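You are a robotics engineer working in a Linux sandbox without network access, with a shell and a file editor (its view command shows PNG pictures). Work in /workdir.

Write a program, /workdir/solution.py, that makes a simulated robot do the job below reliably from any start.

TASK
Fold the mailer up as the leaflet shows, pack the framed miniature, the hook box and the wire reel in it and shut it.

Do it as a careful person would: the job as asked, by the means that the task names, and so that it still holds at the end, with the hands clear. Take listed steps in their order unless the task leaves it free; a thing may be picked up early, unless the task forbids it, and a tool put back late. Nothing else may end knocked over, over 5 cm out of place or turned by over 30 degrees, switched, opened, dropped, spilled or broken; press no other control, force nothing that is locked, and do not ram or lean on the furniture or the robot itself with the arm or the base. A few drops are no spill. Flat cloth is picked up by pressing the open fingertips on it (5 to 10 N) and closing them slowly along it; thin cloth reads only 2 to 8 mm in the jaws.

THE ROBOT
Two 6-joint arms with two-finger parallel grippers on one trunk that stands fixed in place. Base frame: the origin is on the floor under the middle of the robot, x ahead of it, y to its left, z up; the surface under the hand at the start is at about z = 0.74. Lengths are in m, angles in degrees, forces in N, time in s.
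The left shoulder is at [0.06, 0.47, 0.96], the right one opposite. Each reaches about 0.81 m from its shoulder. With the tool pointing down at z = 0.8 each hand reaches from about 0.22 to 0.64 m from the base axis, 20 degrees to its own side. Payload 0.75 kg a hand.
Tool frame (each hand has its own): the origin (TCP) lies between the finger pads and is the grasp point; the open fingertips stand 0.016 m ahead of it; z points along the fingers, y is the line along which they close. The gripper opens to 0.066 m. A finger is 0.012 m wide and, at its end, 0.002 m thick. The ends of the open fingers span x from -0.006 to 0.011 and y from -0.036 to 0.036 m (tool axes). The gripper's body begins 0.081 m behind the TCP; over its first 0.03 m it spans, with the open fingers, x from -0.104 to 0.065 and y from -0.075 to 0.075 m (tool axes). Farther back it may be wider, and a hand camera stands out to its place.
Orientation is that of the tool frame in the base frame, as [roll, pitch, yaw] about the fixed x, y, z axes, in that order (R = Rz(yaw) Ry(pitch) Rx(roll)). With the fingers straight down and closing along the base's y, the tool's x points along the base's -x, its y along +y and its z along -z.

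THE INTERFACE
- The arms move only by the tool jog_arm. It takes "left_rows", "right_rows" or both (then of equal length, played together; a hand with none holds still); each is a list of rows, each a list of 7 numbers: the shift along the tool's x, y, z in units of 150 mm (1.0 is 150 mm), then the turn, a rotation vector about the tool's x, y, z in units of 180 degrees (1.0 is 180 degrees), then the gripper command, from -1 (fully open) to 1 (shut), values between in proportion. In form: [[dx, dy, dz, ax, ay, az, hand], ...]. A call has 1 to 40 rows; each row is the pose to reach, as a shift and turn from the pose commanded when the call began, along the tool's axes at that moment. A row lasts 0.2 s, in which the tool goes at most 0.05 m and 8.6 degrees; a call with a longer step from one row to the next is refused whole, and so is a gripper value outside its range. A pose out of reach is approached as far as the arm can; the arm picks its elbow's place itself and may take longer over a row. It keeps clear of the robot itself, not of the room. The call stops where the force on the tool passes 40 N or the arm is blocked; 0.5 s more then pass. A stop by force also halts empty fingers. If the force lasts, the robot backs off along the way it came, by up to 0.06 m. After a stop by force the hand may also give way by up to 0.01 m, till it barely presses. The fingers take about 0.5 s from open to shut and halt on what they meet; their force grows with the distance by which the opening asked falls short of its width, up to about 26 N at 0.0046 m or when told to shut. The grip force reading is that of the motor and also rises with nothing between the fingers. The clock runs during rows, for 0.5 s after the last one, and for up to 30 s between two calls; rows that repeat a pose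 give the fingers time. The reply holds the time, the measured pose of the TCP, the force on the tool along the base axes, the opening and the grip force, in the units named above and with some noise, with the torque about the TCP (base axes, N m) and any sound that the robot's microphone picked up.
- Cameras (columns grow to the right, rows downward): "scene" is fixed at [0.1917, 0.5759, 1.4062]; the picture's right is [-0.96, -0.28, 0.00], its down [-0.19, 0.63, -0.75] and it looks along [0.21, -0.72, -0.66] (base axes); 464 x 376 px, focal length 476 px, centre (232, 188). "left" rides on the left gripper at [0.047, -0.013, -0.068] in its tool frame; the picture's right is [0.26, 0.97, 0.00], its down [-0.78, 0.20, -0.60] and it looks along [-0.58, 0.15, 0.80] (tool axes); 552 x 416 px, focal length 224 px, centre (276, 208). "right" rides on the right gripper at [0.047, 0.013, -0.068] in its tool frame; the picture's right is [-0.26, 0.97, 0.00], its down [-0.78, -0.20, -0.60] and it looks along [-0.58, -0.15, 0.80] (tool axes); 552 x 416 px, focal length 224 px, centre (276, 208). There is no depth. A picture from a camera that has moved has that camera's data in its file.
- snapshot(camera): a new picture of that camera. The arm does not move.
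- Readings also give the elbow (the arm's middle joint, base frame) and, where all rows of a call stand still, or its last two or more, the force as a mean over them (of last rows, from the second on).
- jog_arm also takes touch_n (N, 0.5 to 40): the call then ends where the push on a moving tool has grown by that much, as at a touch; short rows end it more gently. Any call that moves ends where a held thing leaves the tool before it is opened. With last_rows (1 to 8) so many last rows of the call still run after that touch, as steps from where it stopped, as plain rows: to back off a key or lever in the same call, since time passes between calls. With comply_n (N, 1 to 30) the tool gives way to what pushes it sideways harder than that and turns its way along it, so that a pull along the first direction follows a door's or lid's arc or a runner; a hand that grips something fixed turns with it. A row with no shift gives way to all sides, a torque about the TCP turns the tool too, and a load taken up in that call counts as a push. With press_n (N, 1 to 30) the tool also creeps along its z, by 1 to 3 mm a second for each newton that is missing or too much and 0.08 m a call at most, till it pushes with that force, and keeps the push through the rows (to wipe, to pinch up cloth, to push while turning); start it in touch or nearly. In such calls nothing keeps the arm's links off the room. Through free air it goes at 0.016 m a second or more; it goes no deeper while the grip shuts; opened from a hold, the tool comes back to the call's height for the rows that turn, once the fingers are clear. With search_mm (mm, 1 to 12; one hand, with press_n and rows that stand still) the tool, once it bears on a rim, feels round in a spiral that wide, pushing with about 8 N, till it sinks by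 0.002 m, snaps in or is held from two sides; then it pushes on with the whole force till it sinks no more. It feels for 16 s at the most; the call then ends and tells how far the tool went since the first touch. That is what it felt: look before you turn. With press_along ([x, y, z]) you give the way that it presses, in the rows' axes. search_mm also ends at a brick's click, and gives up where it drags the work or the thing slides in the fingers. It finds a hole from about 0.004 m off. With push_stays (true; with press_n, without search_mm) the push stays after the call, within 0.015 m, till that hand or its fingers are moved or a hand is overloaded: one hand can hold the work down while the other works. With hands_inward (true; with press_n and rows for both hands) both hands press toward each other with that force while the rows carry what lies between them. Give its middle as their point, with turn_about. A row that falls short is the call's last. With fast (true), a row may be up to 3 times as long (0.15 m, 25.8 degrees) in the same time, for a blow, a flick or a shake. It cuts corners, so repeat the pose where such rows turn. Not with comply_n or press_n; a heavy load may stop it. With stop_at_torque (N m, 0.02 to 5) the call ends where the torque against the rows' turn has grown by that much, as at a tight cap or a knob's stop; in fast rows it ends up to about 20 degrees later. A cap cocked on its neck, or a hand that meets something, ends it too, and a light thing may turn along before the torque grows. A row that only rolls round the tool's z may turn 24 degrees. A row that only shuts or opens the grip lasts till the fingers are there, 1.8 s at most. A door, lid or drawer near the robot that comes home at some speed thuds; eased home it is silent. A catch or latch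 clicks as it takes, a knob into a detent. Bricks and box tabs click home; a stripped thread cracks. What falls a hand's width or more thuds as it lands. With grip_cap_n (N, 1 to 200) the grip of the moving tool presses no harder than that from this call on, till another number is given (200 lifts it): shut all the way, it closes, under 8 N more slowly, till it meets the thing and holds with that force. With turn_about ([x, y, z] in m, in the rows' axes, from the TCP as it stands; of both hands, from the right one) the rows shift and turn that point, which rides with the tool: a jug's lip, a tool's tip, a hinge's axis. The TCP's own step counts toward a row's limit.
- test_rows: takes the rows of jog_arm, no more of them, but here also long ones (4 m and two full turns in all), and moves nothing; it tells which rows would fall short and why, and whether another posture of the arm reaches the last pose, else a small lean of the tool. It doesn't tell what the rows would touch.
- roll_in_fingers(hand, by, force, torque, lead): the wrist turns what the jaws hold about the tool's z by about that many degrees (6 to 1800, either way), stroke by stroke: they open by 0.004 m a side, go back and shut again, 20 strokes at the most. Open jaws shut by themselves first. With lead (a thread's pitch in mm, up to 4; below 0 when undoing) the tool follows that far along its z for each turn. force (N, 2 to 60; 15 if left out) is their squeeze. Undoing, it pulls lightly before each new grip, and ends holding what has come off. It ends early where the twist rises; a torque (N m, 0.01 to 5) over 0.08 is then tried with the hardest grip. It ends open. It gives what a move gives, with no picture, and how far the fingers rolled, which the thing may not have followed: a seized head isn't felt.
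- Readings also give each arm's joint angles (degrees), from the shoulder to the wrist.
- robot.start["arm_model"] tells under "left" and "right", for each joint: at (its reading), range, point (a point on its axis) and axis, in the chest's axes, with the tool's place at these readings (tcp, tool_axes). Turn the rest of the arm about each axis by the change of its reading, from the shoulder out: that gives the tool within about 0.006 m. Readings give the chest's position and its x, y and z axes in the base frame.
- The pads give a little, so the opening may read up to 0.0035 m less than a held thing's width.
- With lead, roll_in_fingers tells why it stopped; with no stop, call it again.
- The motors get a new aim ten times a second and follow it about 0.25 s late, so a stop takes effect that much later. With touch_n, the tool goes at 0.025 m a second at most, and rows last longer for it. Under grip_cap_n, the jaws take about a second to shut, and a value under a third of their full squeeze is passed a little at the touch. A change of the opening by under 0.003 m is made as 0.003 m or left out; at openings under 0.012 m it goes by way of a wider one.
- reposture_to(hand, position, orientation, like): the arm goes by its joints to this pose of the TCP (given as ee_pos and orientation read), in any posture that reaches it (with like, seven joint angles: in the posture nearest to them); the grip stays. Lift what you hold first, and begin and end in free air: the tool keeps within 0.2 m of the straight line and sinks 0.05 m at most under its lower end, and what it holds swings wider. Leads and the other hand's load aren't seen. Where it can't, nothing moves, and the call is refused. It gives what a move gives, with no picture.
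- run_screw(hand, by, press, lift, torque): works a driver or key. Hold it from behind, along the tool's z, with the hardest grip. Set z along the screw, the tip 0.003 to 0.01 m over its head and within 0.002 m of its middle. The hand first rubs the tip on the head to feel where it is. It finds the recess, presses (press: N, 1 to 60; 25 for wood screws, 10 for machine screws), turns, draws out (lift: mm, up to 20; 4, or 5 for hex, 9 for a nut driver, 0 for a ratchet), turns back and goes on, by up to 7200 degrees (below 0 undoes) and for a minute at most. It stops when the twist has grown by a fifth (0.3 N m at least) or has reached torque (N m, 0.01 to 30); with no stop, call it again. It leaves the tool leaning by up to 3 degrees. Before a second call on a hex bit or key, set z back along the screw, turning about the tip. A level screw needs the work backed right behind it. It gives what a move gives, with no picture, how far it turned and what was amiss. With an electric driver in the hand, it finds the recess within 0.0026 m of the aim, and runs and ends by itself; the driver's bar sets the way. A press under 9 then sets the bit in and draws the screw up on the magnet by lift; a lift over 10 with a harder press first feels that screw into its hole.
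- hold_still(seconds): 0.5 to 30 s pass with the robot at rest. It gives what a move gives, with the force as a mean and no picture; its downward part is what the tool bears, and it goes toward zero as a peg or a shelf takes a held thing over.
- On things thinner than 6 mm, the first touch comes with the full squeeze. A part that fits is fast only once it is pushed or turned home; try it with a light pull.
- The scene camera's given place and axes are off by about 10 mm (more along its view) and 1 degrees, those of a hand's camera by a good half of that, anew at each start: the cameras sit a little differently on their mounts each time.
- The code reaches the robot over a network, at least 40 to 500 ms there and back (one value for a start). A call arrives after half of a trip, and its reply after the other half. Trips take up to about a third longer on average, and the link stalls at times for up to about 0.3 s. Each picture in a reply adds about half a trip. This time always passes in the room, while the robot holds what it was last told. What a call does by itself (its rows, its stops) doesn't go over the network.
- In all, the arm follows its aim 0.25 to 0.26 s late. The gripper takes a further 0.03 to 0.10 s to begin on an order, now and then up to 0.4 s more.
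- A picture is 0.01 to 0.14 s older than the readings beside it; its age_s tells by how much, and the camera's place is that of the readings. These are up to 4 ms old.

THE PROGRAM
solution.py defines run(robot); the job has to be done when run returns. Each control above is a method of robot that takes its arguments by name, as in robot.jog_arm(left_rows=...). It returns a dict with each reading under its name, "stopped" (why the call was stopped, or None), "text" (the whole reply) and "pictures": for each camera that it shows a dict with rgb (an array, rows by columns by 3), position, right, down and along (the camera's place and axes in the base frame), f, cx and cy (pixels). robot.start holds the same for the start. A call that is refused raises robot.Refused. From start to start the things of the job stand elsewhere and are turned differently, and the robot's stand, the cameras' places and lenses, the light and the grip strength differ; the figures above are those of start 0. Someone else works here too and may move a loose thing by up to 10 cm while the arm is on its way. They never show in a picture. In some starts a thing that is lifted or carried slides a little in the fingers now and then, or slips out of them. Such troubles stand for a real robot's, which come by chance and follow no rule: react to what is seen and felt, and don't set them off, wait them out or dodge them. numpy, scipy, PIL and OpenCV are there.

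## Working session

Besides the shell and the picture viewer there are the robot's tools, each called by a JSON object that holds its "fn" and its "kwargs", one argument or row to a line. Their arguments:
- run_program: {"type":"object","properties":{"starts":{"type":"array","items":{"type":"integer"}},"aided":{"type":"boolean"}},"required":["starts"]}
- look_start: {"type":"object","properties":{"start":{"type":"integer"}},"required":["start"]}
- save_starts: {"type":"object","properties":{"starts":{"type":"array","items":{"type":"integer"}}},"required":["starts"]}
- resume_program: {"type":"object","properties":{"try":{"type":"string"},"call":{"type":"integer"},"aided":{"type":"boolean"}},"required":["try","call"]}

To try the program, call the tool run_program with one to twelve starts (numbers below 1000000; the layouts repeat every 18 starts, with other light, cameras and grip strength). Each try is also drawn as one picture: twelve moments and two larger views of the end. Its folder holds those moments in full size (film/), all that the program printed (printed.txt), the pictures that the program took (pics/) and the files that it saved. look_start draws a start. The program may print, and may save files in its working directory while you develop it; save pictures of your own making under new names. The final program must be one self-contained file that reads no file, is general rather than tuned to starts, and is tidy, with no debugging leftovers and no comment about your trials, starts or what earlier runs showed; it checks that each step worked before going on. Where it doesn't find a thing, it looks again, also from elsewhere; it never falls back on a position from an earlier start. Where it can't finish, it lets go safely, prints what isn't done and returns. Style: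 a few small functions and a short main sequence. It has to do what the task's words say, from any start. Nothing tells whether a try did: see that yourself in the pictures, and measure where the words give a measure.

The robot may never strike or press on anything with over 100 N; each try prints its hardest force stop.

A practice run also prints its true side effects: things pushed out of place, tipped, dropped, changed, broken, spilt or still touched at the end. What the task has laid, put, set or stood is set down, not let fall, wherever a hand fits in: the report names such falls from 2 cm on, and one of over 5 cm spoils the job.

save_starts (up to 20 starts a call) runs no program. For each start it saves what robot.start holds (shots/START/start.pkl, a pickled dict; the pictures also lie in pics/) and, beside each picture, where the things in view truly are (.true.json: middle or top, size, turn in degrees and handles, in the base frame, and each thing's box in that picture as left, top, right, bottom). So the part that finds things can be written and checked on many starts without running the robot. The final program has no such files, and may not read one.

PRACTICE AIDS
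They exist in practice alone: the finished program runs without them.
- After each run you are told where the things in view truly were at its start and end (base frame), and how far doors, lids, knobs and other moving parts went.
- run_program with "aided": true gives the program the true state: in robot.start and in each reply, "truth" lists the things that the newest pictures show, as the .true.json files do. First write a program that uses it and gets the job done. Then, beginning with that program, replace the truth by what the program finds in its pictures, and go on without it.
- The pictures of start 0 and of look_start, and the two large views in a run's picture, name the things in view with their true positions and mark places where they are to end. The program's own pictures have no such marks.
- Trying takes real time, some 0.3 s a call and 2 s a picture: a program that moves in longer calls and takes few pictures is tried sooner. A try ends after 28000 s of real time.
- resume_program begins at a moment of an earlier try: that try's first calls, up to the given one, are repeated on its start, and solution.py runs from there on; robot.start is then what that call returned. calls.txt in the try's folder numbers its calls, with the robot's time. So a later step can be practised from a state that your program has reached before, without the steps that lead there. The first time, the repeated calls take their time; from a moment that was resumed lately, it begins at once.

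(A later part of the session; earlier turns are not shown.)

```bash
cd /workdir && cat src/p1*.py
```

```text
"""Fold a roll-end mailer, pack three things in it and shut it.

Unless said otherwise, lengths are in mm and angles in degrees, in the mailer's frame: the origin lies on
the table under the middle of its base, x points toward the lid, y to the left and z up.
"""
from collections import namedtuple
from contextlib import contextmanager
from functools import cached_property
from itertools import chain

import cv2
import numpy as np
from scipy.spatial.transform import Rotation

X, Y, Z = np.eye(3)
TABLE, TABLE_FRONT = 740.0, 260
CARD = 3.0
WORK_SPOT = (365, -15, 0)  # x, y and yaw in the base frame at which both arms reach all of the mailer


class Trouble(Exception):
    """A step did not work."""


# ---------------------------------------------------------------- geometry

def vec(*values):
    return np.array(values, float)


def unit(v):
    return np.asarray(v, float) / np.linalg.norm(v)


def rot(axis, angle):
    return cv2.Rodrigues(unit(axis) * np.radians(angle))[0]


def polar(radius, angle):
    return radius * vec(np.cos(np.radians(angle)), np.sin(np.radians(angle)))


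def placed(spot):
    """Axes and origin, in the base frame, of a frame that lies on the table at (x, y, yaw)."""
    return rot(Z, spot[2]), vec(spot[0], spot[1], TABLE)


# ---------------------------------------------------------------- the blank

Panel = namedtuple('Panel', 'parent pivot axis outline')
SIDE_NAME = {1: 'left', -1: 'right'}
BASE_X, EAR_Y, WALL_Y, LID_Y = 54.0, 100.0, 99.7, 92.0
LID_HINGE, LID_LENGTH, WALL_HEIGHT = vec(54, 0, 65.1), 104.4, 66.0


def make_panels():
    """Each panel of the flat blank with its parent, its hinge and its outline (anticlockwise)."""
    def both(half):
        return half + [(x, -y) for x, y in half[::-1]]

    ear = [(56, 100), (56, 144), (60, 148), (100, 148), (113, 124), (114.5, 100)]
    wing = [(118, 92), (122, 105), (130, 117), (145, 132), (165, 146), (196, 146), (214, 92)]
    table = {'base': (None, (0, 0), (0, 1), both([(-54, 103.2), (54, 103.2)])),
             'front': ('base', (-54, 0), (0, 1), both([(-116.5, 100), (-54, 100)])),
             'back': ('base', (54, 0), (0, -1), both([(54, 100), (117.6, 100)])),
             'lid': ('back', (117.6, 0), (0, -1), both([(117.6, 92), (222, 92)])),
             'tuck': ('lid', (222, 0), (0, -1), both([(222, 89), (261, 89), (270, 86.6), (276.6, 80), (279, 71)]))}
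    for s, side in SIDE_NAME.items():
        for name, parent, y, points in (
                ('outer wall', 'base', 103.2, [(-54.5, 103.2), (-54.5, 166.3), (54.5, 166.3), (54.5, 103.2)]),
                ('wall top', side + ' outer wall', 166.3, [(-51, 166.3), (-51, 173.2), (51, 173.2), (51, 166.3)]),
                ('inner wall', side + ' wall top', 173.2, [(-51, 173.2), (-48, 234), (48, 234), (51, 173.2)]),
                ('front ear', 'front', 100, [(-x, y) for x, y in ear]),
                ('back ear', 'back', 100, ear),
                ('wing', 'lid', 92, wing)):
            table[f'{side} {name}'] = (parent, (0, s * y), (s, 0), [(x, s * y) for x, y in points])
    panels = {}
    for name, (parent, pivot, axis, points) in table.items():
        q = np.array(points, 'f4')
        q = q if cv2.contourArea(q, True) > 0 else q[::-1]
        panels[name] = Panel(parent, vec(*pivot, 0), vec(*axis, 0), np.c_[q, np.zeros(len(q))])
    return panels


PANELS = make_panels()


def panel_frames(angles):
    """For each panel, the turn and shift that take it from the flat blank to its place."""
    frames = {None: (np.eye(3), Z * CARD / 2)}
    for name, panel in PANELS.items():
        turn, (R, t) = rot(panel.axis, angles.get(name, 0.0)), frames[panel.parent]
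        frames[name] = R @ turn, t + R @ (panel.pivot - turn @ panel.pivot)
    del frames[None]
    return frames


# ---------------------------------------------------------------- the arms

UPPER, FORE, HAND, KINK = 305.9, 300.0, 199.7, np.radians(11.31)
TIP = vec(3, 0, 16)
OPEN = 66.0
DOWN = np.diag([-1.0, 1, -1])
GIVE = np.radians([0.6, 0.2, 0.27, 0.9, 0.55, 1.0]) / 1000
# How much is unknown: joint offsets, bend for each N m, shoulder shift, camera shift and turn, edge blur.
ARM_SPREAD = np.r_[0.7, 1, 1, 3, 3, 3, [0.6] * 6, 0.5, 0.5, 1.5, [6] * 3, [0.6] * 3, 0.5]
Way = namedtuple('Way', 'p R gap force', defaults=(None, None, (0, 0, 0)))


def about_y(a):
    return np.array([[np.cos(a), 0, np.sin(a)], [0, 1, 0], [-np.sin(a), 0, np.cos(a)]])


def about_z(a):
    return np.array([[np.cos(a), -np.sin(a), 0], [np.sin(a), np.cos(a), 0], [0, 0, 1]])


def links(q):
    """Points (from the shoulder) and axes of the six joints, and the tool's axes, at joint angles in radians."""
    waist = about_z(q[0])
    fore = waist @ about_y(q[1] + q[2])
    rolled = fore @ about_z(q[3])
    tool = rolled @ about_y(q[4]) @ about_z(q[5])
    elbow = UPPER * (waist @ about_y(q[1] + KINK))[:, 2]
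    wrist = elbow + FORE * fore[:, 2]
    points = np.array([0 * Z, 0 * Z, elbow, wrist, wrist, wrist])
    return points, np.array([Z, waist[:, 1], waist[:, 1], fore[:, 2], rolled[:, 1], tool[:, 2]]), tool


def forward(side, q):
    points, _, tool = links(q)
    return vec(60, 470 * side, 960) + points[3] + HAND * tool[:, 2], tool


def inverse(side, p, R):
    w = p - HAND * R[:, 2] - vec(60, 470 * side, 960)
    d = min(np.linalg.norm(w), UPPER + FORE - 0.001)
    waist, slope = np.arctan2(w[1], w[0]), np.arctan2(np.hypot(w[0], w[1]), w[2])
    upper = slope - np.arccos((UPPER ** 2 + d * d - FORE ** 2) / (2 * UPPER * d)) - KINK
    fore = slope + np.arccos((FORE ** 2 + d * d - UPPER ** 2) / (2 * FORE * d))
    M = (about_z(waist) @ about_y(fore)).T @ R
    return vec(waist, upper, fore - upper, np.arctan2(M[1, 2], M[0, 2]), np.arccos(np.clip(M[2, 2], -1, 1)),
               np.arctan2(M[2, 1], -M[2, 0]))


def loads(q):
    """Torque of the arm's weight on each joint, in N m."""
    points, axes, tool = links(q)
    elbow, wrist = points[2:4]
    mass = vec(0.79, 0.73, 0.115, 0.6)
    middles = np.array([0.68 * elbow, elbow + 190 * axes[3], wrist + 47 * axes[5], wrist + tool @ vec(-20, 0, 105)])
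    moments = np.array([mass[k:] @ (middles[k:] - point) for k, point in zip((0, 0, 1, 2, 2, 3), points)])
    return 0.00981 * (moments[:, 0] * axes[:, 1] - moments[:, 1] * axes[:, 0])


def joint_room(q):
    """How far the joints are from their limits and from a straight wrist."""
    q = np.degrees(q)
    return min(70 - q[1], q[2] - 10, 126 - q[4], q[4] - 3, 175 - abs(q[3]), 175 - abs(q[5]))


def fractions(n, ease):
    """Shares of a way in n steps; easing out keeps the soft joints from swinging past its end."""
    return np.r_[1:n, n - vec(0.45, 0.15, 0) if ease else n] / n


def camera_pose(picture):
    axes = np.c_[picture['right'], picture['down'], picture['along']]
    return 1000 * vec(*picture['position']), Rotation.from_matrix(axes).as_matrix()


class Arm:
    """Moves the point between the fingertips, allowing for the joints' offsets, sag, friction and give."""

    def __init__(self, job, side):
        self.job, self.side, self.name = job, side, SIDE_NAME[side]
        self.read(job.robot.start)
        (p, R), (eye, axes) = self.seen, camera_pose(job.robot.start['pictures'][self.name])
        self.mount = R.T @ (eye - p), R.T @ axes
        self.calibrate(0 * ARM_SPREAD)
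        self.rebase()
        self.goal, self.gap, self.push = self.q, OPEN, np.zeros(3)

    def calibrate(self, values):
        offset, bend, self.shift, lens_shift, lens_turn, self.blur = np.split(values, [6, 12, 15, 18, 21])
        self.offset, self.bend = np.radians([offset, bend])
        self.lens = self.mount[0] + lens_shift, cv2.Rodrigues(np.radians(lens_turn))[0] @ self.mount[1]

    def read(self, reply):
        self.seen = (1000 * vec(*reply[self.name + '_ee_pos']),
                     Rotation.from_euler('xyz', reply[self.name + '_orientation'], degrees=True).as_matrix())
        self.q = inverse(self.side, *self.seen)
        self.width = 1000 * reply[self.name + '_width']
        self.force = vec(*reply[self.name + '_ft_force'])

    def rebase(self):
        """Take it that the arm is told to stay where it is."""
        self.aim, self.way = self.q, np.zeros(6)
        self.told = self.order(self.q)

    def order(self, q):
        """The pose to ask for so that the joints come to rest at q."""
        torque = loads(q)
        sag = vec(0, 0.2, -0.25, 0, -0.05, 0) + torque * [0, 0.129, 0.245, 0.7, 0.45, 0]
        friction = vec(0.28, 0.11, 0.3, 0.15, 0.17, 0.27) + abs(torque) * [0, 0.09, 0.065, 0, 0, 0]
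        return forward(self.side, q + np.radians(self.way * friction - sag))

    def pose(self, q=None):
        """Where the fingertips are at these joint readings."""
        q = self.q if q is None else q
        p, R = forward(self.side, q + self.offset + self.bend * loads(q))
        return self.in_frame(p + R @ TIP - self.shift, R)

    def joints(self, p, R, force=(0, 0, 0)):
        """Joint readings at which the fingertips are at p and push with that force."""
        axes, origin = placed(self.job.spot)
        q = inverse(self.side, axes @ (p - R @ TIP) + origin + self.shift, axes @ R)
        points, joint_axes, tool = links(q)
        levers = np.cross(joint_axes, points[3] + tool @ (TIP + HAND * Z) - points)
        return q - self.offset - self.bend * loads(q) + GIVE * (levers @ axes @ force)

    def hand(self, tilt=0, lean=0, spin=0):
        """Fingers down and closing along y, then spun, with the wrist tilted to its own side and leant to the front."""
        return rot(Y, -lean) @ rot(X, -self.side * tilt) @ DOWN @ rot(Z, spin)

    def lean_to_reach(self, p, tilt, least=0, spin=0):
        """The least lean with which the arm reaches p with ease."""
        leans = range(least, 31, 2)
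        return next((k for k in leans if self.joints(p, self.hand(tilt, k, spin))[1] < np.radians(63)), leans[-1])

    def go(self, *ways, step=25):
        """Straight lines through the waypoints; a waypoint keeps the last turn and gap unless it gives new ones."""
        last, rows = Way(*self.pose(self.goal), self.gap, self.push), []
        for count, way in enumerate((Way(*way) for way in ways), 1):
            way = Way(vec(*way.p), last.R if way.R is None else way.R, last.gap if way.gap is None else way.gap,
                      vec(*way.force))
            turn = cv2.Rodrigues(last.R.T @ way.R)[0].ravel()
            n = int(max((np.linalg.norm(way.p - last.p) + 40 * np.linalg.norm(turn)) / step,
                        np.linalg.norm(way.force - last.force) / 3, np.degrees(np.linalg.norm(turn)) / 6) - 0.001) + 1
            for t in fractions(n, count == len(ways) and np.linalg.norm(way.p - last.p) > 9 * n):
                rows.append((self.joints(last.p + t * (way.p - last.p), last.R @ cv2.Rodrigues(t * turn)[0],
                                         last.force + t * (way.force - last.force)), way.gap))
            last = way
        self.goal, self.gap, self.push = self.joints(last.p, last.R), last.gap, last.force
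        self.play(rows)

    def travel(self, p, R, gap=None):
        """Through free air, by the joints."""
        start, self.goal = self.aim, self.joints(vec(*p), R)
        self.gap, self.push = self.gap if gap is None else gap, np.zeros(3)
        path = [forward(self.side, start + (self.goal - start) * t) for t in np.linspace(0, 1, 11)]
        worst = max(max(np.linalg.norm(b[0] - a[0]) / 28, np.linalg.norm(b[1] - a[1]) / 0.15) for a, b in zip(path, path[1:]))
        n = int(10 * worst) + 1
        self.play([(start + (self.goal - start) * t, self.gap) for t in fractions(n, True)])

    def jaws(self, gap):
        self.gap = gap
        self.play([(self.aim, gap)])

    def play(self, rows):
        """Send rows of joint angles and gaps; carry on where the robot only stops because card gave way in the jaws."""
        while rows:
            before, (p0, R0), coded = (self.aim, self.told), self.told, []
            for q, gap in rows[:40]:
                self.way = np.clip(self.way + (q - self.aim) / np.radians(0.04), -1, 1)
                self.aim, self.told = q, self.order(q)
                turn = cv2.Rodrigues(R0.T @ self.told[1])[0].ravel()
                coded.append(np.r_[R0.T @ (self.told[0] - p0) / 150, turn / np.pi, 1 - 2 * gap / OPEN].round(7).tolist())
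            try:
                reply = self.job.call('jog_arm', **{self.name + '_rows': coded})
            except self.job.robot.Refused as refusal:
                self.aim, self.told = before
                self.goal = self.aim
                raise Trouble(f'the {self.name} arm refused a move: {refusal}')
            stop = reply['stopped']
            if stop:
                self.job.recover(self)
                if 'left the tool' not in stop:
                    self.goal, self.push = self.q, np.zeros(3)
                    raise Trouble(f'the {self.name} arm was stopped: {stop}')
                rows = rows[int(stop.split('row ')[1].split()[0]) - 1:]
                continue
            rows = rows[40:]
            if 'out of reach' in reply['text']:
                goal, failed = self.goal, self.push.any() or np.linalg.norm(self.pose()[0] - self.pose(self.aim)[0]) > 10
                self.settle()
                if failed:
                    raise Trouble(f'the {self.name} arm does not reach')
                self.goal = goal

    def settle(self):
        """In free air: make sure of the pose that the robot holds as commanded."""
        self.rebase()
        self.goal, self.push = self.q, np.zeros(3)
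        try:
            self.job.call('reposture_to', hand=self.name, position=(self.told[0] / 1000).tolist(),
                          orientation=Rotation.from_matrix(self.told[1]).as_euler('xyz', degrees=True).tolist())
        except self.job.robot.Refused:
            pass

    def in_frame(self, p, R=np.eye(3)):
        """A pose of the base frame in the mailer's frame."""
        axes, origin = placed(self.job.spot)
        return axes.T @ (p - origin), axes.T @ R

    def lag(self):
        return self.pose()[0] - self.pose(self.goal)[0]

    def draw_back(self, distance=80, gap=None):
        """Let go and back off along the fingers."""
        p, R = self.pose(self.goal)
        self.go((p, R))
        if gap is not None:
            self.jaws(gap)
        self.go((p - distance * R[:, 2], R), step=15)

    def park(self):
        """Up, and out to this arm's own side, where its camera has the mailer in view."""
        p, R = self.pose(self.goal)
        self.go((p, R), (vec(p[0], p[1], max(p[2], 130)), R))
        home = vec(-55, 200 * self.side, 175)
        self.travel(home, self.hand(24, self.lean_to_reach(home, 24, 4)), OPEN)
        if np.linalg.norm(self.lag()) > 3:
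            self.settle()


class Job:
    """The robot, and what is known of the mailer."""

    def __init__(self, robot):
        self.robot, self.heard, self.table, self.things, self.packed = robot, '', None, {}, set()
        self.spot, self.angles, self.expected = vec(*WORK_SPOT), dict.fromkeys(PANELS, 0.0), {}
        self.arms = self.left, self.right = Arm(self, 1), Arm(self, -1)
        for arm in self.arms:
            arm.settle()

    def call(self, control, **arguments):
        reply = getattr(self.robot, control)(**arguments)
        for arm in self.arms:
            arm.read(reply)
        self.heard += ' '.join(line for line in reply['text'].splitlines() if 'heard' in line)
        return reply

    def wait(self, seconds):
        self.call('hold_still', seconds=seconds)

    def other(self, arm):
        return self.left if arm is self.right else self.right

    def recover(self, stopped):
        """A stop takes the push off both arms: give it back to the one that holds the work."""
        for arm in self.arms:
            arm.rebase()
        holder = self.other(stopped)
        if holder.push.any():
            force, holder.push = holder.push, np.zeros(3)
            holder.go((*holder.pose(holder.goal), None, force))
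```

```bash
cd /workdir && cat src/p2.py
```

```text
# ---------------------------------------------------------------- seeing

def rim(outline):
    """Points about 5 mm apart on an anticlockwise outline, and the outward normal at each."""
    points, normals = [], []
    for a, b in zip(outline, np.roll(outline, -1, 0)):
        n = max(1, round(np.linalg.norm(b - a) / 5))
        points += [a + (b - a) * (i + 0.5) / n for i in range(n)]
        normals += [np.cross(unit(b - a), Z)] * n
    return np.array(points), np.array(normals)


RIMS = {name: rim(panel.outline) for name, panel in PANELS.items()}


def slab(spot, points, normals, thickness, R, t):
    """A flat piece in the base frame: its rim points, their normals, and the way from them to one face."""
    axes, origin = placed(spot)
    R = axes @ R
    return np.array([points @ R.T + axes @ t + origin, normals @ R.T, 0 * points + thickness / 2 * R[:, 2]])


def mailer_slabs(spot, angles):
    return [slab(spot, *RIMS[name], CARD, *frame) for name, frame in panel_frames(angles).items()]


def balanced(rgb):
    """The picture without its colour cast, judged by the green table."""
    pixels = cv2.resize(rgb, None, fx=0.25, fy=0.25, interpolation=cv2.INTER_AREA).reshape(-1, 3)
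    felt = pixels[(pixels[:, 1] > 1.05 * pixels[:, ::2].max(1)) & (pixels[:, 1] > 60)]
    if len(felt) < 200:
        return rgb
    return rgb * np.float32(vec(0.318, 0.377, 0.305) / np.median(felt / felt.sum(1)[:, None], 0))


class View:
    """A picture from a hand camera."""

    def __init__(self, arm, picture):
        self.arm, self.f, self.middle = arm, picture['f'], vec(picture['cx'], picture['cy']) - 0.5
        eye, axes = camera_pose(picture)
        R = axes @ arm.mount[1].T
        self.q = inverse(arm.side, eye - R @ arm.mount[0], R)
        self.loads, self.rgb = loads(self.q), balanced(picture['rgb'].astype('f4'))
        self.place()

    def place(self):
        """Work out where the camera was, by the arm's present calibration."""
        arm = self.arm
        p, R = forward(arm.side, self.q + arm.offset + arm.bend * self.loads)
        self.eye, self.axes = p - arm.shift + R @ arm.lens[0], R @ arm.lens[1]

    def depth(self, points):
        return (points - self.eye) @ self.axes[:, 2]

    def project(self, points):
        local = (points - self.eye) @ self.axes
        return local[:, :2] / np.maximum(local[:, 2:], 1) * self.f + self.middle

    def on_plane(self, pixels, height):
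        rays = np.c_[(pixels - self.middle) / self.f, np.ones(len(pixels))] @ self.axes.T
        return self.eye + rays * (TABLE + height - self.eye[2]) / np.minimum(rays[:, 2:], -0.05)

    def silhouette(self, slabs, shrink=1):
        mask = np.zeros(np.array(self.rgb.shape[:2]) // shrink, 'u1')
        for points, _, half in slabs:
            corners = np.vstack([points + half, points - half])
            pixels = self.project(corners[self.depth(corners) > 15])
            if len(pixels) > 2:
                cv2.fillConvexPoly(mask, cv2.convexHull(np.int32(((pixels + 0.5) / shrink - 0.5) * 16)), 1, shift=4)
        return mask

    @cached_property
    def colours(self):
        """For each kind of surface, the pixels that may show it."""
        soft = cv2.GaussianBlur(self.rgb, (0, 0), 1)
        total = soft.sum(2) + 10
        red, green, blue = np.moveaxis(soft, 2, 0) / total
        ruddy, yellow, dark = red - green, green - blue, total < 0.36 * np.percentile(total, 70)
        kinds = {'table': (ruddy < -0.025) & (yellow > 0.025) & (yellow < 0.13),
                 'card': 2 * ruddy + yellow > 0.15,
                 'framed miniature': (ruddy > -0.025) & (ruddy < 0.5 * yellow) & (yellow > 0.14) | (total > 560) & (ruddy < 0.025),
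                 'hook box': (ruddy + yellow < -0.1) & (yellow < -0.04),
                 'wire reel': (ruddy > 0.15) & (yellow < 0.4 * ruddy)}
        return {kind: pixels & ~dark for kind, pixels in kinds.items()} | {'dark': dark}

    @cached_property
    def card_votes(self):
        """At half size: above zero on card, below on what lies behind it, zero on the fingers and on the brown floor."""
        votes = np.select([self.colours[kind] for kind in ('dark', 'card', 'table')], [0, 1, -1], -0.5).astype('f4')
        votes = cv2.resize(votes, None, fx=0.5, fy=0.5, interpolation=cv2.INTER_AREA)
        pixels = 2 * np.argwhere(votes > 0)[:, ::-1]
        votes[votes > 0] *= self.on_plane(pixels, 0)[:, 0] > TABLE_FRONT
        return votes

    def find_edges(self, slabs, reach):
        """Pair the slabs' visible outline with edges in the picture: rim index, face, pixel and normal of each pair."""
        points, normals, half = np.concatenate(slabs, 1)
        pixels = self.project(points)
        along = self.project(points + np.cross(normals, half) / np.linalg.norm(half, axis=1)[:, None]) - pixels
        across = along[:, ::-1] * [1, -1] / (np.linalg.norm(along, axis=1)[:, None] + 1e-9)
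        out, face = (np.sign(np.sum((self.project(points + d) - pixels) * across, 1))[:, None] for d in (normals, half))
        across, face = across * out, face * out
        pixels, mask = self.project(points + face * half), self.silhouette(slabs)
        inside = (self.depth(points) > 30) & np.all((pixels > 6) & (pixels < np.array(mask.shape[::-1]) - 7), 1)
        index = np.flatnonzero(inside)
        for offset in (2, 5):
            index = index[mask[tuple(np.int32(pixels[index] + offset * across[index] + 0.5).T[::-1])] == 0]
        if not len(index):
            return index, face[index], pixels[index], across[index]
        pixels, across, steps = pixels[index], across[index], np.arange(-reach - 3, reach + 3.1, 0.5)
        lines = [(pixels + k * across[:, ::-1] * [1, -1])[:, None] + steps[:, None] * across[:, None] for k in (-1, 0, 1)]
        profile = sum(cv2.remap(self.rgb, line.astype('f4'), None, cv2.INTER_LINEAR, borderMode=cv2.BORDER_REPLICATE)
                      for line in lines) / 3
        signal, fits = card_step(profile)
        drop = sum(signal[:, 6 - k:-6 - k] - signal[:, 6 + k:k - 6] for k in (1, 2, 3)) / 3
        before, at, after = drop[:, :-2], drop[:, 1:-1], drop[:, 2:]
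        merit = np.where(fits[:, 1:-1] & (at >= before) & (at > after) & (at > 5), at / (1 + (steps[7:-7] / reach) ** 2), 0)
        best = np.arange(len(index)), merit.argmax(1)
        shift = steps[7:-7][best[1]] + (before - after)[best] / 4 / np.minimum((before + after - 2 * at)[best], -1e-6)
        good = merit[best] > 0
        return index[good], face[index[good]], (pixels + shift[:, None] * across)[good], across[good]


def card_step(profile):
    """Card is warmer in colour than the table and the leaflet, and these are not as dark as the fingers."""
    signal, total = profile @ vec(1, -0.6, -0.4), profile.sum(2) + 10
    warmth = signal / total
    inner, outer = np.s_[:, :-12], np.s_[:, 12:]
    return signal, (warmth[inner] - warmth[outer] > 0.045) & (warmth[inner] > 0.03) & (total[outer] > 0.3 * total[inner])


def fit(views, shape, start, spread, reaches, extra=lambda: []):
    """Adjust the values that shape() turns into slabs till their outline lies on the pictures' edges.

    Gives the values and the number of rim points that then lie on an edge.
    """
    def misfit(values):
        points, _, half = np.concatenate(shape(values), 1)
        return np.concatenate([np.sum((view.project(points[i] + face * half[i]) - pixels) * across, 1) + view.arm.blur
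                               for view, (i, face, pixels, across) in zip(views, pairs)] + [extra()])

    values = start
    for reach in reaches:
        slabs = shape(values)
        pairs = [view.find_edges(slabs, reach) for view in views]
        miss = left = misfit(values)
        slope = np.array([(misfit(values + nudge / 100) - miss) * 100 for nudge in np.diag(spread)])
        for scale in reach * vec(1, 0.5, 0.3, 0.2, 0.2, 0.2):
            weighed = slope / (1 + (left / scale) ** 2)
            change = -np.linalg.solve(weighed @ slope.T + np.eye(len(start)), weighed @ miss + (values - start) / spread)
            left = miss + change @ slope
        values = values + change * spread
    return values, np.sum(abs(misfit(values)) < 1)


def climb(score, values, steps, scales):
    """Pattern search for the highest score; gives the score and the values."""
    best = score(values)
    for scale in scales:
        moved = True
        while moved:
            moved = False
            for move in scale * np.vstack([np.diag(steps), -np.diag(steps)]):
                trial = score(values + move)
                if trial > best:
                    best, values, moved = trial, values + move, True
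    return best, values


def snap(arm):
    arm.job.wait(0.5)
    return View(arm, arm.job.robot.snapshot(camera=arm.name)['pictures'][arm.name])


def cover(views, spot, angles):
    """How well the mailer's silhouette covers the card in these pictures."""
    slabs = mailer_slabs(spot, angles)
    return sum(np.sum(view.card_votes * view.silhouette(slabs, 2)) for view in views)


def search_mailer(views, spot, angles):
    """Roughly where the mailer is, even if far from that spot."""
    return max((climb(lambda spot: cover(views, spot, angles), spot + turn * Z, vec(4, 4, 1.5), (8, 4, 2, 1))
                for turn in (0, -30, 30)), key=lambda r: r[0])[1]


def fit_mailer(views, spot, angles, expected):
    """The spot, the bends and the support that pictures give, if the expected bends may or may not have come about."""
    changed = list(expected)

    def search(start):
        def score(values):
            return cover(views, values[:3], angles | dict(zip(changed, values[3:]))) - np.sum(abs(values - start) / steps) * 4

        steps = np.r_[1, 1, 0.5, [4] * len(changed)]
        return climb(score, start, steps, (8, 4, 2, 1))

    starts = [np.r_[spot, [guess[name] for name in changed]] for guess in (expected, angles)[:1 + bool(expected)]]
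    values = max(map(search, starts), key=lambda r: r[0])[1]
    bent = changed + [name for name in PANELS if angles[name] and name not in changed]
    start = np.r_[values, [angles[name] for name in bent[len(changed):]]]
    spread = np.r_[2, 2, 1, [3] * len(changed), [1] * (len(bent) - len(changed))]
    values, support = fit(views, lambda values: mailer_slabs(values[:3], angles | dict(zip(bent, values[3:]))), start, spread,
                          (8, 5, 3, 3))
    return values[:3], angles | dict(zip(bent, values[3:])), support


def more_views(arm):
    """Ever more pictures of the mailer, from this hand's parking place on; the lid is seen well only from the side."""
    views = [snap(arm)]
    if 'lid' not in arm.job.expected:
        yield views
    for x, y, z, tilt, spin in ((0, 230, 175, 15, 90), (-40, 150, 210, 20, 35)):
        arm.travel(vec(x, y * arm.side, z), arm.hand(tilt, 10, spin * arm.side), OPEN)
        views.append(snap(arm))
        arm.park()
        yield views


def look(arm):
    """Bring the mailer's spot and bends up to date; if they don't fit, search widely, and doubt every bend."""
    job = arm.job
    for views in more_views(arm):
        for wide in False, True:
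            spot = search_mailer(views, job.spot, job.angles | job.expected) if wide else job.spot
            doubted = {name: angle for name, angle in job.angles.items() if angle and wide and len(views) > 1}
            spot, angles, support = fit_mailer(views, spot, job.angles, doubted | job.expected)
            if support >= 45 + 60 * len(views):
                job.spot, job.angles, job.expected = spot, angles, {}
                return
    raise Trouble('the mailer is not in sight')


# ---------------------------------------------------------------- calibration

FINGERTIP_CORNERS = np.array([[8, -33, 16], [-2.2, -33, 16], [8, 33, 16], [-2.2, 33, 16]])


def fingertip_pixels(arm, view):
    local = (FINGERTIP_CORNERS - arm.lens[0]) @ arm.lens[1]
    return local[:, :2] / local[:, 2:] * view.f + view.middle


def calibration_poses(arm, count=14):
    """Varied poses, like those of the work, from which the camera sees the flat blank."""
    random, poses, (axes, origin) = np.random.default_rng(1), [], placed(arm.job.spot)
    for _ in range(4000):
        spin = np.linspace(-50, 130, count)[len(poses)] + random.uniform(-25, 25)
        R = arm.hand(random.uniform(0, 50), random.uniform(-15, 35), spin * arm.side)
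        sight = R @ vec(-0.3, 0.05 * arm.side, 0.95)
        target = vec(30, 30 * arm.side, 0) + random.normal(0, 25, 3) * [1, 1, 0]
        p = target - sight * random.uniform(160, 300) + R @ (TIP - arm.lens[0])
        q, forwards = arm.joints(p, R), [(axes @ (p - d * R[:, 2]) + origin)[0] for d in (0, 135)]
        if sight[2] < -0.55 and p[2] > 60 and p[0] < 130 and min(forwards) > 260 and joint_room(q) > 8 and abs(q[3]) < 2.1:
            poses.append((p, R))
            if len(poses) == count:
                break
    return poses


def overview(arm):
    """Pictures of this arm's side of the table; the hand ends well clear of the mailer."""
    for x, y, lean, spin in ((500, 270, 5, 0), (480, 320, 0, -70), (330, 330, 0, 0), (400, 400, 0, 20)):
        arm.travel(*arm.in_frame(vec(x, y * arm.side, TABLE + 210), arm.hand(10, lean, spin * arm.side)), OPEN)
        yield snap(arm)


def find_fingertips(views):
    """The pixels of FINGERTIP_CORNERS: the dark fingers are all that the pictures have in common."""
    grey = cv2.GaussianBlur(np.percentile([view.rgb.mean(2) for view in views], 60, 0).astype('f4'), (0, 0), 0.7)
    level = np.mean(np.percentile(grey[100:300], (10, 60)))
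    near = np.ones((9, 9))
    level = np.where(cv2.morphologyEx(np.uint8(grey < level), cv2.MORPH_GRADIENT, near),
                     (cv2.dilate(grey, near) + cv2.erode(grey, near)) / 2, level)
    dark = np.uint8(cv2.resize(grey - level, None, fx=4, fy=4) < 0)
    labels = cv2.connectedComponents(cv2.morphologyEx(dark, cv2.MORPH_OPEN, near))[1]
    corners = []
    for side, columns in ((1, np.s_[:480]), (-1, np.s_[-480:])):
        finger_mask = np.uint8(labels == np.bincount(labels[800:1520, columns].ravel())[1:].argmax() + 1)
        contour = max(cv2.findContours(finger_mask, cv2.RETR_EXTERNAL, cv2.CHAIN_APPROX_NONE)[0], key=len)
        contour = (contour[::4 * side, 0] + 0.5) / 4 - 0.5
        contour = np.roll(contour, 90 - np.argmax(contour @ [0.6 * side, -0.8]), 0)
        knee = 40 + np.argmax(abs((contour[40:90] - contour[90]) @ ((contour[40] - contour[90])[::-1] * [1, -1])))
        lines = []
        for stretch in contour[95:135], contour[knee + 3:87], contour[knee - 40:knee - 3]:
            du, dv, u, v = cv2.fitLine(stretch.astype('f4'), cv2.DIST_HUBER, 0, 0.01, 0.01).ravel()
            lines.append(np.cross([u, v, 1], [u + du, v + dv, 1]))
        corners += [np.cross(line, lines[1]) for line in lines[::2]]
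    return np.array([corner[:2] / corner[2] for corner in corners])


def align(arm, views, spot):
    """A rough start for calibrate: the blank's spot and the wrist's offsets by which its silhouettes fit best."""
    def errors(wrist):
        return np.r_[0, 0, 0, wrist, 0 * ARM_SPREAD[6:]]

    def score(values):
        arm.calibrate(errors(values[3:]))
        for view in views:
            view.place()
        return cover(views, values[:3], {})

    values = climb(score, np.r_[spot, 0, 0, 0], vec(4, 4, 1.5, 0.7, 0.7, 0.7), (6, 3, 1.5, 0.7))[1]
    return np.r_[values[:3], errors(values[3:])]


def calibrate(views, tips, start, reaches):
    """Fit the blank's spot and the errors of the arms in tips, which gives each one's fingertip pixels."""
    def shape(values):
        for arm, own in zip(tips, values[3:].reshape(len(tips), -1)):
            arm.calibrate(own)
        for view in views:
            view.place()
        return [slab(values[:3], *RIMS[name], CARD, np.eye(3), Z * CARD / 2) for name in PANELS]

    def extra():
        return np.repeat([fingertip_pixels(arm, views[0]) - pixels for arm, pixels in tips.items()], 20)

    return fit(views, shape, start, np.r_[50, 50, 10, np.tile(ARM_SPREAD, len(tips))], reaches, extra=extra)


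# ---------------------------------------------------------------- finding things

def oblong(length, width):
    return np.array([[1, 1, 0], [-1, 1, 0], [-1, -1, 0], [1, -1, 0]]) * vec(length, width, 0) / 2


# A thing is gripped across its y. The lean keeps the hand clear of lid and front wall at the thing's place in the box.
Thing = namedtuple('Thing', 'outline width height place lean')
THINGS = {'framed miniature': Thing(oblong(84, 58), 58, 16, (3, 34), 17),
          'hook box': Thing(oblong(38, 55), 55, 17, (31, -35), 30),
          'wire reel': Thing(np.array([[*polar(22, a), 0] for a in range(0, 360, 10)]), 44, 17, (-17, -38), 3)}


def thing_slabs(name, spot):
    thing = THINGS[name]
    return [slab(spot, *rim(thing.outline), thing.height, np.eye(3), Z * thing.height / 2)]


def patches(view, name):
    """The outlines of the largest patches of a thing's colour."""
    mask = cv2.morphologyEx(np.uint8(view.colours[name]), cv2.MORPH_CLOSE, np.ones((5, 5)))
    return sorted(cv2.findContours(mask, cv2.RETR_EXTERNAL, cv2.CHAIN_APPROX_NONE)[0], key=len)[-8:]


def spot_thing(view, name):
    """Where the thing lies on the table, if this picture shows all of it."""
    thing, colours, found = THINGS[name], view.colours, []
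    for patch in patches(view, name):
        points = view.on_plane(patch[:, 0], thing.height)
        middle, size, yaw = cv2.minAreaRect(points[:, :2].astype('f4'))
        share = size[0] * size[1] / cv2.contourArea(thing.outline[:, :2].astype('f4'))
        if not 0.3 < share < 2.5 or np.linalg.norm(points[0] - view.eye) > 450:
            continue
        hull = cv2.fillConvexPoly(np.uint8(colours[name]), cv2.convexHull(patch), 1) > 0
        votes = np.select([hull, colours['dark'], colours['table']], [1, 0, -1], 0.2).astype('f4')
        score, spot = max((climb(lambda spot: np.sum(votes * view.silhouette(thing_slabs(name, spot))), vec(*middle, yaw + turn),
                                 vec(1, 1, 2), (4, 2, 1, 0.5)) for turn in (0, 90)), key=lambda r: r[0])
        inside = view.silhouette(thing_slabs(name, spot))
        ring = cv2.dilate(inside, np.ones((21, 21))) > cv2.dilate(inside, np.ones((11, 11)))
        alone = colours['table'][ring].mean() > 0.4 and (colours['card'] | colours[name])[ring].mean() < 0.2
        if alone and not inside[[0, -1]].any() and not inside[:, [0, -1]].any():
            found.append((score / inside.sum(), spot))
    match, spot = max(found, key=lambda r: r[0], default=(0, None))
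    return spot if match >= 0.6 else None


def seen_in_box(view, name):
    """Whether the thing's colour shows through the box's opening."""
    pixels = np.argwhere(cv2.erode(np.uint8(view.colours[name]), np.ones((3, 3))))[:, ::-1]
    axes, origin = placed(view.arm.job.spot)
    places = np.array([(view.on_plane(pixels, height) - origin) @ axes for height in (20, WALL_HEIGHT)])
    return np.all(abs(places) < (BASE_X, LID_Y, 99), (0, 2)).sum() > 40


CELL, MAP_CORNER = 4, vec(100, -700)


def paint(grid, slabs, margin, value):
    for points, normals, _ in slabs:
        cv2.fillPoly(grid, [np.int32(((points + margin * normals)[:, :2] - MAP_CORNER) / CELL + 0.5)[:, ::-1]], value)


def map_table(views, spot):
    """A grid over the base frame's x and y that marks the bare table, the air before it and the flat blank at that spot."""
    cells = np.stack(np.mgrid[:200, :350], 2) * CELL + MAP_CORNER
    points = np.c_[cells.reshape(-1, 2), np.full(200 * 350, TABLE)]
    votes = np.zeros((200, 350), 'f4')
    for view in views:
        near = (view.depth(points) > 30) & (np.linalg.norm(points - view.eye, axis=1) < 3 * (view.eye[2] - TABLE))
        pixels = np.where(near[:, None], view.project(points), -9).reshape(200, 350, 2).astype('f4')
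        bare = np.select([view.colours['dark'], view.colours['table']], [0, 1], -0.6).astype('f4')
        votes += cv2.remap(bare, pixels, None, cv2.INTER_NEAREST)
    free = np.uint8(votes > 0)
    paint(free, mailer_slabs(spot, {}), 12, 1)
    free[:(TABLE_FRONT + 20 - int(MAP_CORNER[0])) // CELL] = 1
    return cv2.medianBlur(free, 3)


def without_things(free):
    return cv2.morphologyEx(free, cv2.MORPH_CLOSE, np.ones((25, 25)))


def room_map(free):
    """For each cell, how far the nearest obstacle is; below zero inside one."""
    return CELL * (cv2.distanceTransform(free, cv2.DIST_L2, 5) - cv2.distanceTransform(1 - free, cv2.DIST_L2, 5))


def room_at(room, points):
    """The room round points of the base frame; there is more higher up, for the leaflet leans back."""
    cells = np.clip(np.int32((points[:, :2] - MAP_CORNER) / CELL + 0.5), 0, np.array(room.shape) - 1)
    return room[tuple(cells.T)] + 0.45 * (points[:, 2] - TABLE)
```

```bash
cd /workdir && cat src/p3.py
```

```text
# ---------------------------------------------------------------- holding

def finger(p, R, gap, sign, force=(0, 0, 0)):
    """The waypoint that puts one fingertip (the one toward sign * tool y) at p."""
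    return p - sign * gap / 2 * R[:, 1], R, gap, force


def press(arm, p, R, force, gap=0):
    """Come from above and press on something with the fingertips."""
    arm.travel(vec(p[0], p[1], 125), R, gap)
    arm.go((p + 12 * Z,))
    arm.go((p,), (p, R, gap, -force * Z), step=5)
    if abs(arm.lag()[2]) > 7:
        raise Trouble('the fingertips do not rest where they should')


def hold_base(arm, x=-2, y=25, lean=6, tilt=24):
    p = vec(x, y * arm.side, CARD)
    press(arm, p, arm.hand(tilt, arm.lean_to_reach(p, tilt, lean)), 17)


def pinch(arm, p, R, thickness, force=0):
    """Come along the fingers and take an upright piece of card between the pads; p is the grasp point."""
    p = p + 8 * R[:, 2]
    arm.travel(p - 70 * R[:, 2], R, thickness + 34)
    arm.go((p,), step=12)
    arm.jaws(thickness + 7)
    arm.jaws(0)
    if not thickness - 2.2 < arm.width < thickness + 3:
        raise Trouble('no card between the fingers')
    if force:
        arm.go((p, R, 0, -force * Z))


def hold_side_wall(arm, force=10):
    pinch(arm, vec(-22, arm.side * WALL_Y, 48), arm.hand(0, 24), 9.5, force)


def let_go(arm):
    if arm.width > 1 or not arm.push.any():
        arm.draw_back(70, max(arm.gap, 34) if arm.width > 1 else None)
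    arm.park()


# ---------------------------------------------------------------- folding

def lift_flap(arm, hinge, radius, top, creep=0):
    """Raise a flap that lies flat by pushing on its edge with the outer finger; it keeps part of the bend."""
    s, lean = arm.side, arm.lean_to_reach(hinge + arm.side * Y * (0.8 * radius - 33), 9)

    def at(r, angle, force=0, down=0, tilt=9):
        out = vec(0, *polar(1, angle) * (s, 1))
        return finger(hinge + r * out + lean / 12 * Z, arm.hand(tilt, lean), OPEN, s, -force * out - down * Z)

    p, R = at(radius + 7, 0)[:2]
    arm.travel(p + 100 * Z, R, OPEN)
    arm.go((p + 8 * Z,))
    arm.go((p,), at(radius + 7, 0, 0, 5), at(radius, 0, 7, 5), step=3)
    # The fingertip keeps its hold only if it sits right down in the corner between the edge and the table.
    for force, down in ((0, 10), (9, 10), (9, 0)):
        arm.go(at(radius, 0, force, down))
    arm.go(*[at(radius - creep * a / top, a, 9) for a in np.linspace(0, top, 6)[1:]], step=3)
    arm.job.wait(3)
    arm.go(*[at(radius + 8, a) for a in (top, 0.6 * top, 0.3 * top)], at(radius + 8, 4, tilt=30), step=6)


def over_bend(arm, arc, start, top):
    """Follow an arc of waypoints to the top angle, let the crease set, and ease off."""
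    arm.go(*[arc(a) for a in np.linspace(start, top, 11)], step=8)
    arm.job.wait(6)
    arm.go(*[arc(a) for a in np.linspace(top, 75, 6)[1:]], step=10)


def fold_back_ear(arm):
    s, hinge = arm.side, vec(80, arm.side * EAR_Y, 0)
    leans = [arm.lean_to_reach(hinge + vec(0, y * s, z), tilt) for y, z, tilt in ((5, 0, 32), (-50, 20, 20))]

    def arc(a):
        y, z = polar(36, a) + polar(CARD / 2, a - 90)
        R = arm.hand(np.interp(a, [45, 100], [32, 20]), np.interp(a, [15, 100], leans))
        return finger(hinge + vec(0, s * y, z + CARD / 2), R, np.interp(a, [70, 110], [OPEN, 30]), s)

    p, R = finger(hinge + vec(0, 56 * s, 3 + leans[0] / 12), arm.hand(32, leans[0]), OPEN, s)[:2]
    if arm.job.angles[arm.name + ' back ear'] < 10:
        lift_flap(arm, hinge, 48, 40)
    else:
        arm.travel(p + 100 * Z, R, OPEN)
    arm.go((p, R), (p - 16 * s * Y,), step=5)
    over_bend(arm, arc, 15, 158)
    arm.park()


def ear_grasp(arm, back, lean, swing=0):
    """The grasp on a back ear when the back wall stands at that angle and the base is swung up about its front edge."""
    turn = rot(Y, -swing)
    x, z = polar(45, back + 38)
    R = turn @ arm.hand(0, lean)
    return vec(-BASE_X, 0, CARD / 2) + turn @ vec(2 * BASE_X + x, arm.side * EAR_Y, z), R


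def steer_back_wall(arm, lean, *stages):
    """With an ear in the fingers, go through (back wall angle, swing) pairs; lean is the hand's with the wall flat."""
    ways = []
    for a, b in zip(stages, stages[1:]):
        for back, swing in np.linspace(a, b, 7)[1:]:
            p, R = ear_grasp(arm, back, lean + back, swing)
            ways.append((p + 8 * R[:, 2], R))
    arm.go(*ways, step=7)


def apart(a, b):
    """How much two spots differ for the arms' reach."""
    return np.linalg.norm(np.subtract(a, b) * (3, 1, 4))


def better_spot(job, angles, span=255):
    """The spot nearest to WORK_SPOT to which the mailer, so bent and with that span kept free, slides without touching anything."""
    free = job.table.copy()
    for name, spot in job.things.items():
        paint(free, thing_slabs(name, spot), 0, 0)
    room = room_map(free)
    points = np.concatenate(mailer_slabs((0, 0, 0), angles), 1)[0, ::3] - TABLE * Z
    points = np.vstack([points, span * Y, -span * Y])

    def score(spot):
        path = map(placed, np.linspace(job.spot, spot, 7)[1:])
        tight = sum(max(0, 12 - room_at(room, points @ axes.T + origin).min()) for axes, origin in path)
        return -apart(spot, WORK_SPOT) - 5 * tight

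    return max((climb(score, start, vec(3, 3, 1), (8, 4, 2, 1)) for start in (job.spot, vec(*WORK_SPOT))), key=lambda r: r[0])[1]


def slide_to(arm, spot):
    """Slide the mailer, which this hand holds, to another spot on the table."""
    job, (p, R) = arm.job, arm.pose(arm.goal)
    path = map(placed, np.linspace(job.spot, spot, 7)[1:])
    arm.go(*[(*arm.in_frame(axes @ p + origin, axes @ R), None, arm.push) for axes, origin in path], step=10)
    job.spot = vec(*spot)


def drag_blank(arm):
    """Press the flat blank with both open fingertips and draw it nearer."""
    p = vec(0, 0, CARD)
    press(arm, p, arm.hand(0, arm.lean_to_reach(p, 0)), 7, OPEN)
    slide_to(arm, better_spot(arm.job, {}))
    arm.park()


def take_back_ear(arm):
    """Gives the lean that the hand would have with the back wall flat."""
    back = arm.job.angles['back']
    lean = arm.lean_to_reach(ear_grasp(arm, back, 0)[0], 0, -14)
    pinch(arm, *ear_grasp(arm, back, lean), CARD)
    return lean - back


def bend_back_wall(arm, top):
    lean = take_back_ear(arm)
    steer_back_wall(arm, lean, (arm.job.angles['back'], 0), (top, 0))
    arm.job.wait(5)
    steer_back_wall(arm, lean, (top, 0), (0.57 * top, 0))
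    let_go(arm)


def start_front_wall(arm):
    """The front wall lies too near the robot to be lifted: it is held down, and the rest is swung up instead."""
    other, back = arm.job.other(arm), arm.job.angles['back']
    lean = take_back_ear(arm)
    press(other, vec(-95, 25 * other.side, CARD), other.hand(15, 3, -90 * other.side), 16)
    steer_back_wall(arm, lean, (back, 0), (back - 6, 62))
    arm.job.wait(5)
    steer_back_wall(arm, lean, (back - 6, 62), (back, 31))
    other.draw_back(110)
    other.park()
    steer_back_wall(arm, lean, (back, 31), (back, 0))
    let_go(arm)


def fold_front_wall(arm):
    def arc(a):
        x, z = polar(50, a) + polar(CARD / 2, a - 90)
        R = arm.hand(np.interp(a, [50, 100], [0, 20]), np.interp(a, [60, 110], [14, 0]), 90 * arm.side)
        return finger(vec(-BASE_X - x, 62 * arm.side, z + CARD / 2), R, np.interp(a, [60, 110], [OPEN, 14]), -arm.side)

    start = max(8, arm.job.angles['front'] - 24)
    p, R = arc(start)[:2]
    arm.travel(p + vec(-10, 0, 90), R, OPEN)
    arm.go((p + vec(-10, 0, 3),))
    over_bend(arm, arc, start, 149)
    arm.park()


def start_side_flap(arm):
    lift_flap(arm, vec(-2, 169 * arm.side, 0), 65, 62, creep=2)
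    arm.park()


def front_grasp(arm, angle):
    x, z = polar(48, angle)
    return vec(-BASE_X - x, 55 * arm.side, z + CARD / 2), rot(Y, angle - 90) @ arm.hand(18, 0, 90 * arm.side)


def steer_front_wall(arm, angle):
    p, R = front_grasp(arm, angle)
    arm.go((p + 8 * R[:, 2], R, 0, arm.push), (p + 8 * R[:, 2], R, 0, -10 * Z), step=4)
    arm.job.angles['front'] = angle


def hold_front_wall(arm):
    """Hold the wall just short of upright, so that its ears swing in clear of the base."""
    pinch(arm, *front_grasp(arm, arm.job.angles['front']), CARD)
    steer_front_wall(arm, 83)


def fold_front_ear(arm):
    s = arm.side
    R = arm.hand(8, arm.lean_to_reach(vec(-35, 70 * s, 36), 8, 2))

    def arc(a):
        y, x = polar(34, a) + polar(12, a - 90)
        return vec(x - 58, s * (EAR_Y + y), 36), R, 0

    arm.travel(arc(-20)[0] + 85 * Z, R, 0)
    arm.go(arc(-20))
    over_bend(arm, arc, 0, 158)
    arm.park()


def raise_back_wall(arm):
    """The ear's edge stops the wall upright; the hand keeps its hold, for the wall would spring back."""
    steer_back_wall(arm, take_back_ear(arm) - 4, (arm.job.angles['back'], 0), (96, 0))
    arm.go((*arm.pose(arm.goal), None, -6 * Z))
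    arm.job.angles['back'] = 89


def raise_side_wall(arm):
    s = arm.side
    lean = arm.lean_to_reach(vec(-2, 200 * s, 20), 30)

    def at(y, z, tilt, least=0):
        return finger(vec(-2, s * y, z), arm.hand(tilt, max(least, lean)), OPEN, s)

    arm.travel(*at(245, 100, 30)[:3])
    arm.go(at(243, 3, 30))
    path = [at(222, 8, 30), at(208, 27, 28), at(188, 46, 25), at(150, 68, 16, 8), at(115, 84, 8, 21), at(82, 82, 4, 24)]
    arm.go(*path, step=8)
    arm.job.wait(4)
    arm.go(path[4], path[3], at(175, 95, 5, 20), at(180, 140, 0, 20), step=10)
    arm.park()


def crease_wall_top(arm):
    """Press the inner wall down right beside the wall top, or only the inner wall's own crease would bend."""
    R = arm.hand(5, 18, 90 * arm.side)

    def at(y, z, inward=0, down=0):
        return vec(-2, arm.side * y, z), R, 0, vec(0, -arm.side * inward, -down)

    arm.travel(*at(185, 130)[:3])
    arm.go(at(175, 55))
    arm.go(at(106, 77), at(103, 73), at(102, 68, 4, 6), at(100, 66.5, 8, 10), at(99, 66.5, 10, 14), at(99, 66.5, 10, 19), step=4)
    arm.job.wait(5)
    arm.go(at(100, 72), at(135, 80), at(175, 75), at(185, 130), step=12)
    arm.park()


def roll_wall(arm):
    """Roll the inner wall over between the jaws, pinch the double wall and stroke down till the tabs click home."""
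    s, job, R = arm.side, arm.job, arm.hand(0, 24)

    def outer(y, z, gap, tilt, lean=24):
        return finger(vec(-2, s * y, z), arm.hand(tilt, lean), gap, s)

    def middle(y, z, down=0):
        return vec(-2, s * y, z), R, None, -down * Z

    lean = arm.lean_to_reach(vec(-2, 170 * s, 60), 20, 12)
    arm.travel(*outer(240, 110, OPEN, 20, lean)[:3])
    arm.go(outer(235, 46, OPEN, 20, lean))
    arm.go(outer(177, 54, OPEN, 20, max(lean, 16)), outer(137, 50, OPEN, 20, 23), outer(120, 50, 56, 20), outer(104, 51, 46, 20),
           outer(104, 43, 40, 14), outer(104, 32, 36, 6), outer(105, 20, 34, 0), step=6)
    for gap, y, z in ((25, 91, 21), (17, 95, 24), (8, 98.5, 28)):
        arm.go(middle(y, z), step=4)
        arm.jaws(gap)
    for down in (14, 20, 24):
        arm.go(middle(WALL_Y, 28), middle(WALL_Y, 20, down), step=2)
        job.wait(2)
        if 'click' in job.heard or down == 24:
            break
        arm.go(middle(WALL_Y, arm.pose()[0][2]))
        arm.jaws(13)
        arm.go(middle(WALL_Y - 0.5, 28), step=4)
        arm.jaws(8)
    arm.go(middle(WALL_Y, arm.pose()[0][2]))
    arm.draw_back(70, OPEN)
    arm.park()


def press_wall_top(arm, force=13):
    p = vec(0, arm.side * (WALL_Y + 0.5), WALL_HEIGHT)
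    R = arm.hand(45, arm.lean_to_reach(p, 45, 10))
    arm.travel(p - 60 * R[:, 2], R, 0)
    arm.go((p + 10 * Z,))
    arm.go((p,), (p, R, 0, -force * Z), step=4)


# ---------------------------------------------------------------- the lid

def crease_tuck(arm):
    """Pinch the upright tuck flap at its corner and turn it about its crease."""
    hinge = LID_HINGE + LID_LENGTH * Z
    R = arm.hand(68, 0, -90 * arm.side)
    p = vec(0, 72 * arm.side, 36)
    pinch(arm, hinge + p, R, CARD)

    def arc(a):
        return hinge + rot(Y, -a) @ (p + 8 * R[:, 2]), rot(Y, -a) @ R

    arm.go(*[arc(a) for a in np.linspace(0, 100, 11)[1:]], step=8)
    arm.job.wait(4)
    arm.go(*[arc(a) for a in np.linspace(100, 60, 5)[1:]], step=8)
    let_go(arm)


def fold_wing(arm):
    s = arm.side

    def arc(a):
        y, x = polar(36, a) + polar(np.interp(a, [0, 60], [8, 3]), a - 90)
        R = arm.hand(50, np.interp(a, [0, 60, 160], [-12, 0, 30]))
        return vec(BASE_X - x, s * (LID_Y + y), 100), R, 0

    p, R = arc(-22)[:2]
    arm.travel(p + vec(0, 70 * s, 70), R, 0)
    arm.go((p + vec(0, 45 * s, 0),), arc(-22))
    over_bend(arm, arc, 0, 166)
    arm.draw_back(70)
    arm.park()


def on_lid(arm, lid, back=20):
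    """A point on the lid's outer face, so far back from the tuck flap's crease."""
    return LID_HINGE + rot(Y, -lid) @ vec(CARD / 2, 15 * arm.side, LID_LENGTH - back)


def tip_lid(arm):
    """Push the lid over from behind, so that it rests leaning over the box."""
    R = arm.hand(18, 0, 90 * arm.side)
    arm.travel(on_lid(arm, -18) + 110 * Z, R, 0)
    arm.go((on_lid(arm, -18),))
    arm.go(*[(on_lid(arm, a),) for a in np.linspace(-10, 66, 9)], step=8)
    arm.job.wait(5)
    arm.go(*[(on_lid(arm, a),) for a in (50, 35, 20)], (on_lid(arm, 20) + 70 * Z,), step=12)
    arm.park()


def shut_lid(arm):
    """Cradle the lid's front edge between the fingers, squeeze the tuck flap in behind the front wall, and press."""
    s, start = arm.side, max(arm.job.angles['lid'] + 5, 42)

    def push(lid, lean, gap=OPEN, down=0):
        return finger(on_lid(arm, lid), arm.hand(12, lean, 90 * s), gap, s, -down * Z)

    def cradle(lid, tuck):
        across = on_lid(arm, lid) - on_lid(arm, lid, 0) - rot(Y, -lid) @ (rot(Y, -tuck) @ vec(CARD / 2, 0, 38) - X * CARD / 2)
        return push(lid, np.degrees(np.arctan2(across[2], across[0])), np.linalg.norm(across))

    p, R, gap, _ = cradle(start, 45)
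    arm.travel(p + 60 * Z, R, gap)
    arm.go((p,), step=8)
    arm.go(*[cradle(start, tuck) for tuck in (65, 80, 95, 110, 122)], step=3)
    arm.go(*[cradle(lid, 122 - max(0, lid - 60)) for lid in np.linspace(start, 68, 4)[1:]], step=5)
    arm.go(push(70, 35, 55), push(74, 10), push(80, -10), push(90, -14), push(92, -14, down=3), step=5)
    arm.job.wait(12)
    arm.go(push(85, -14), push(70, -14), step=4)
    arm.park()
```

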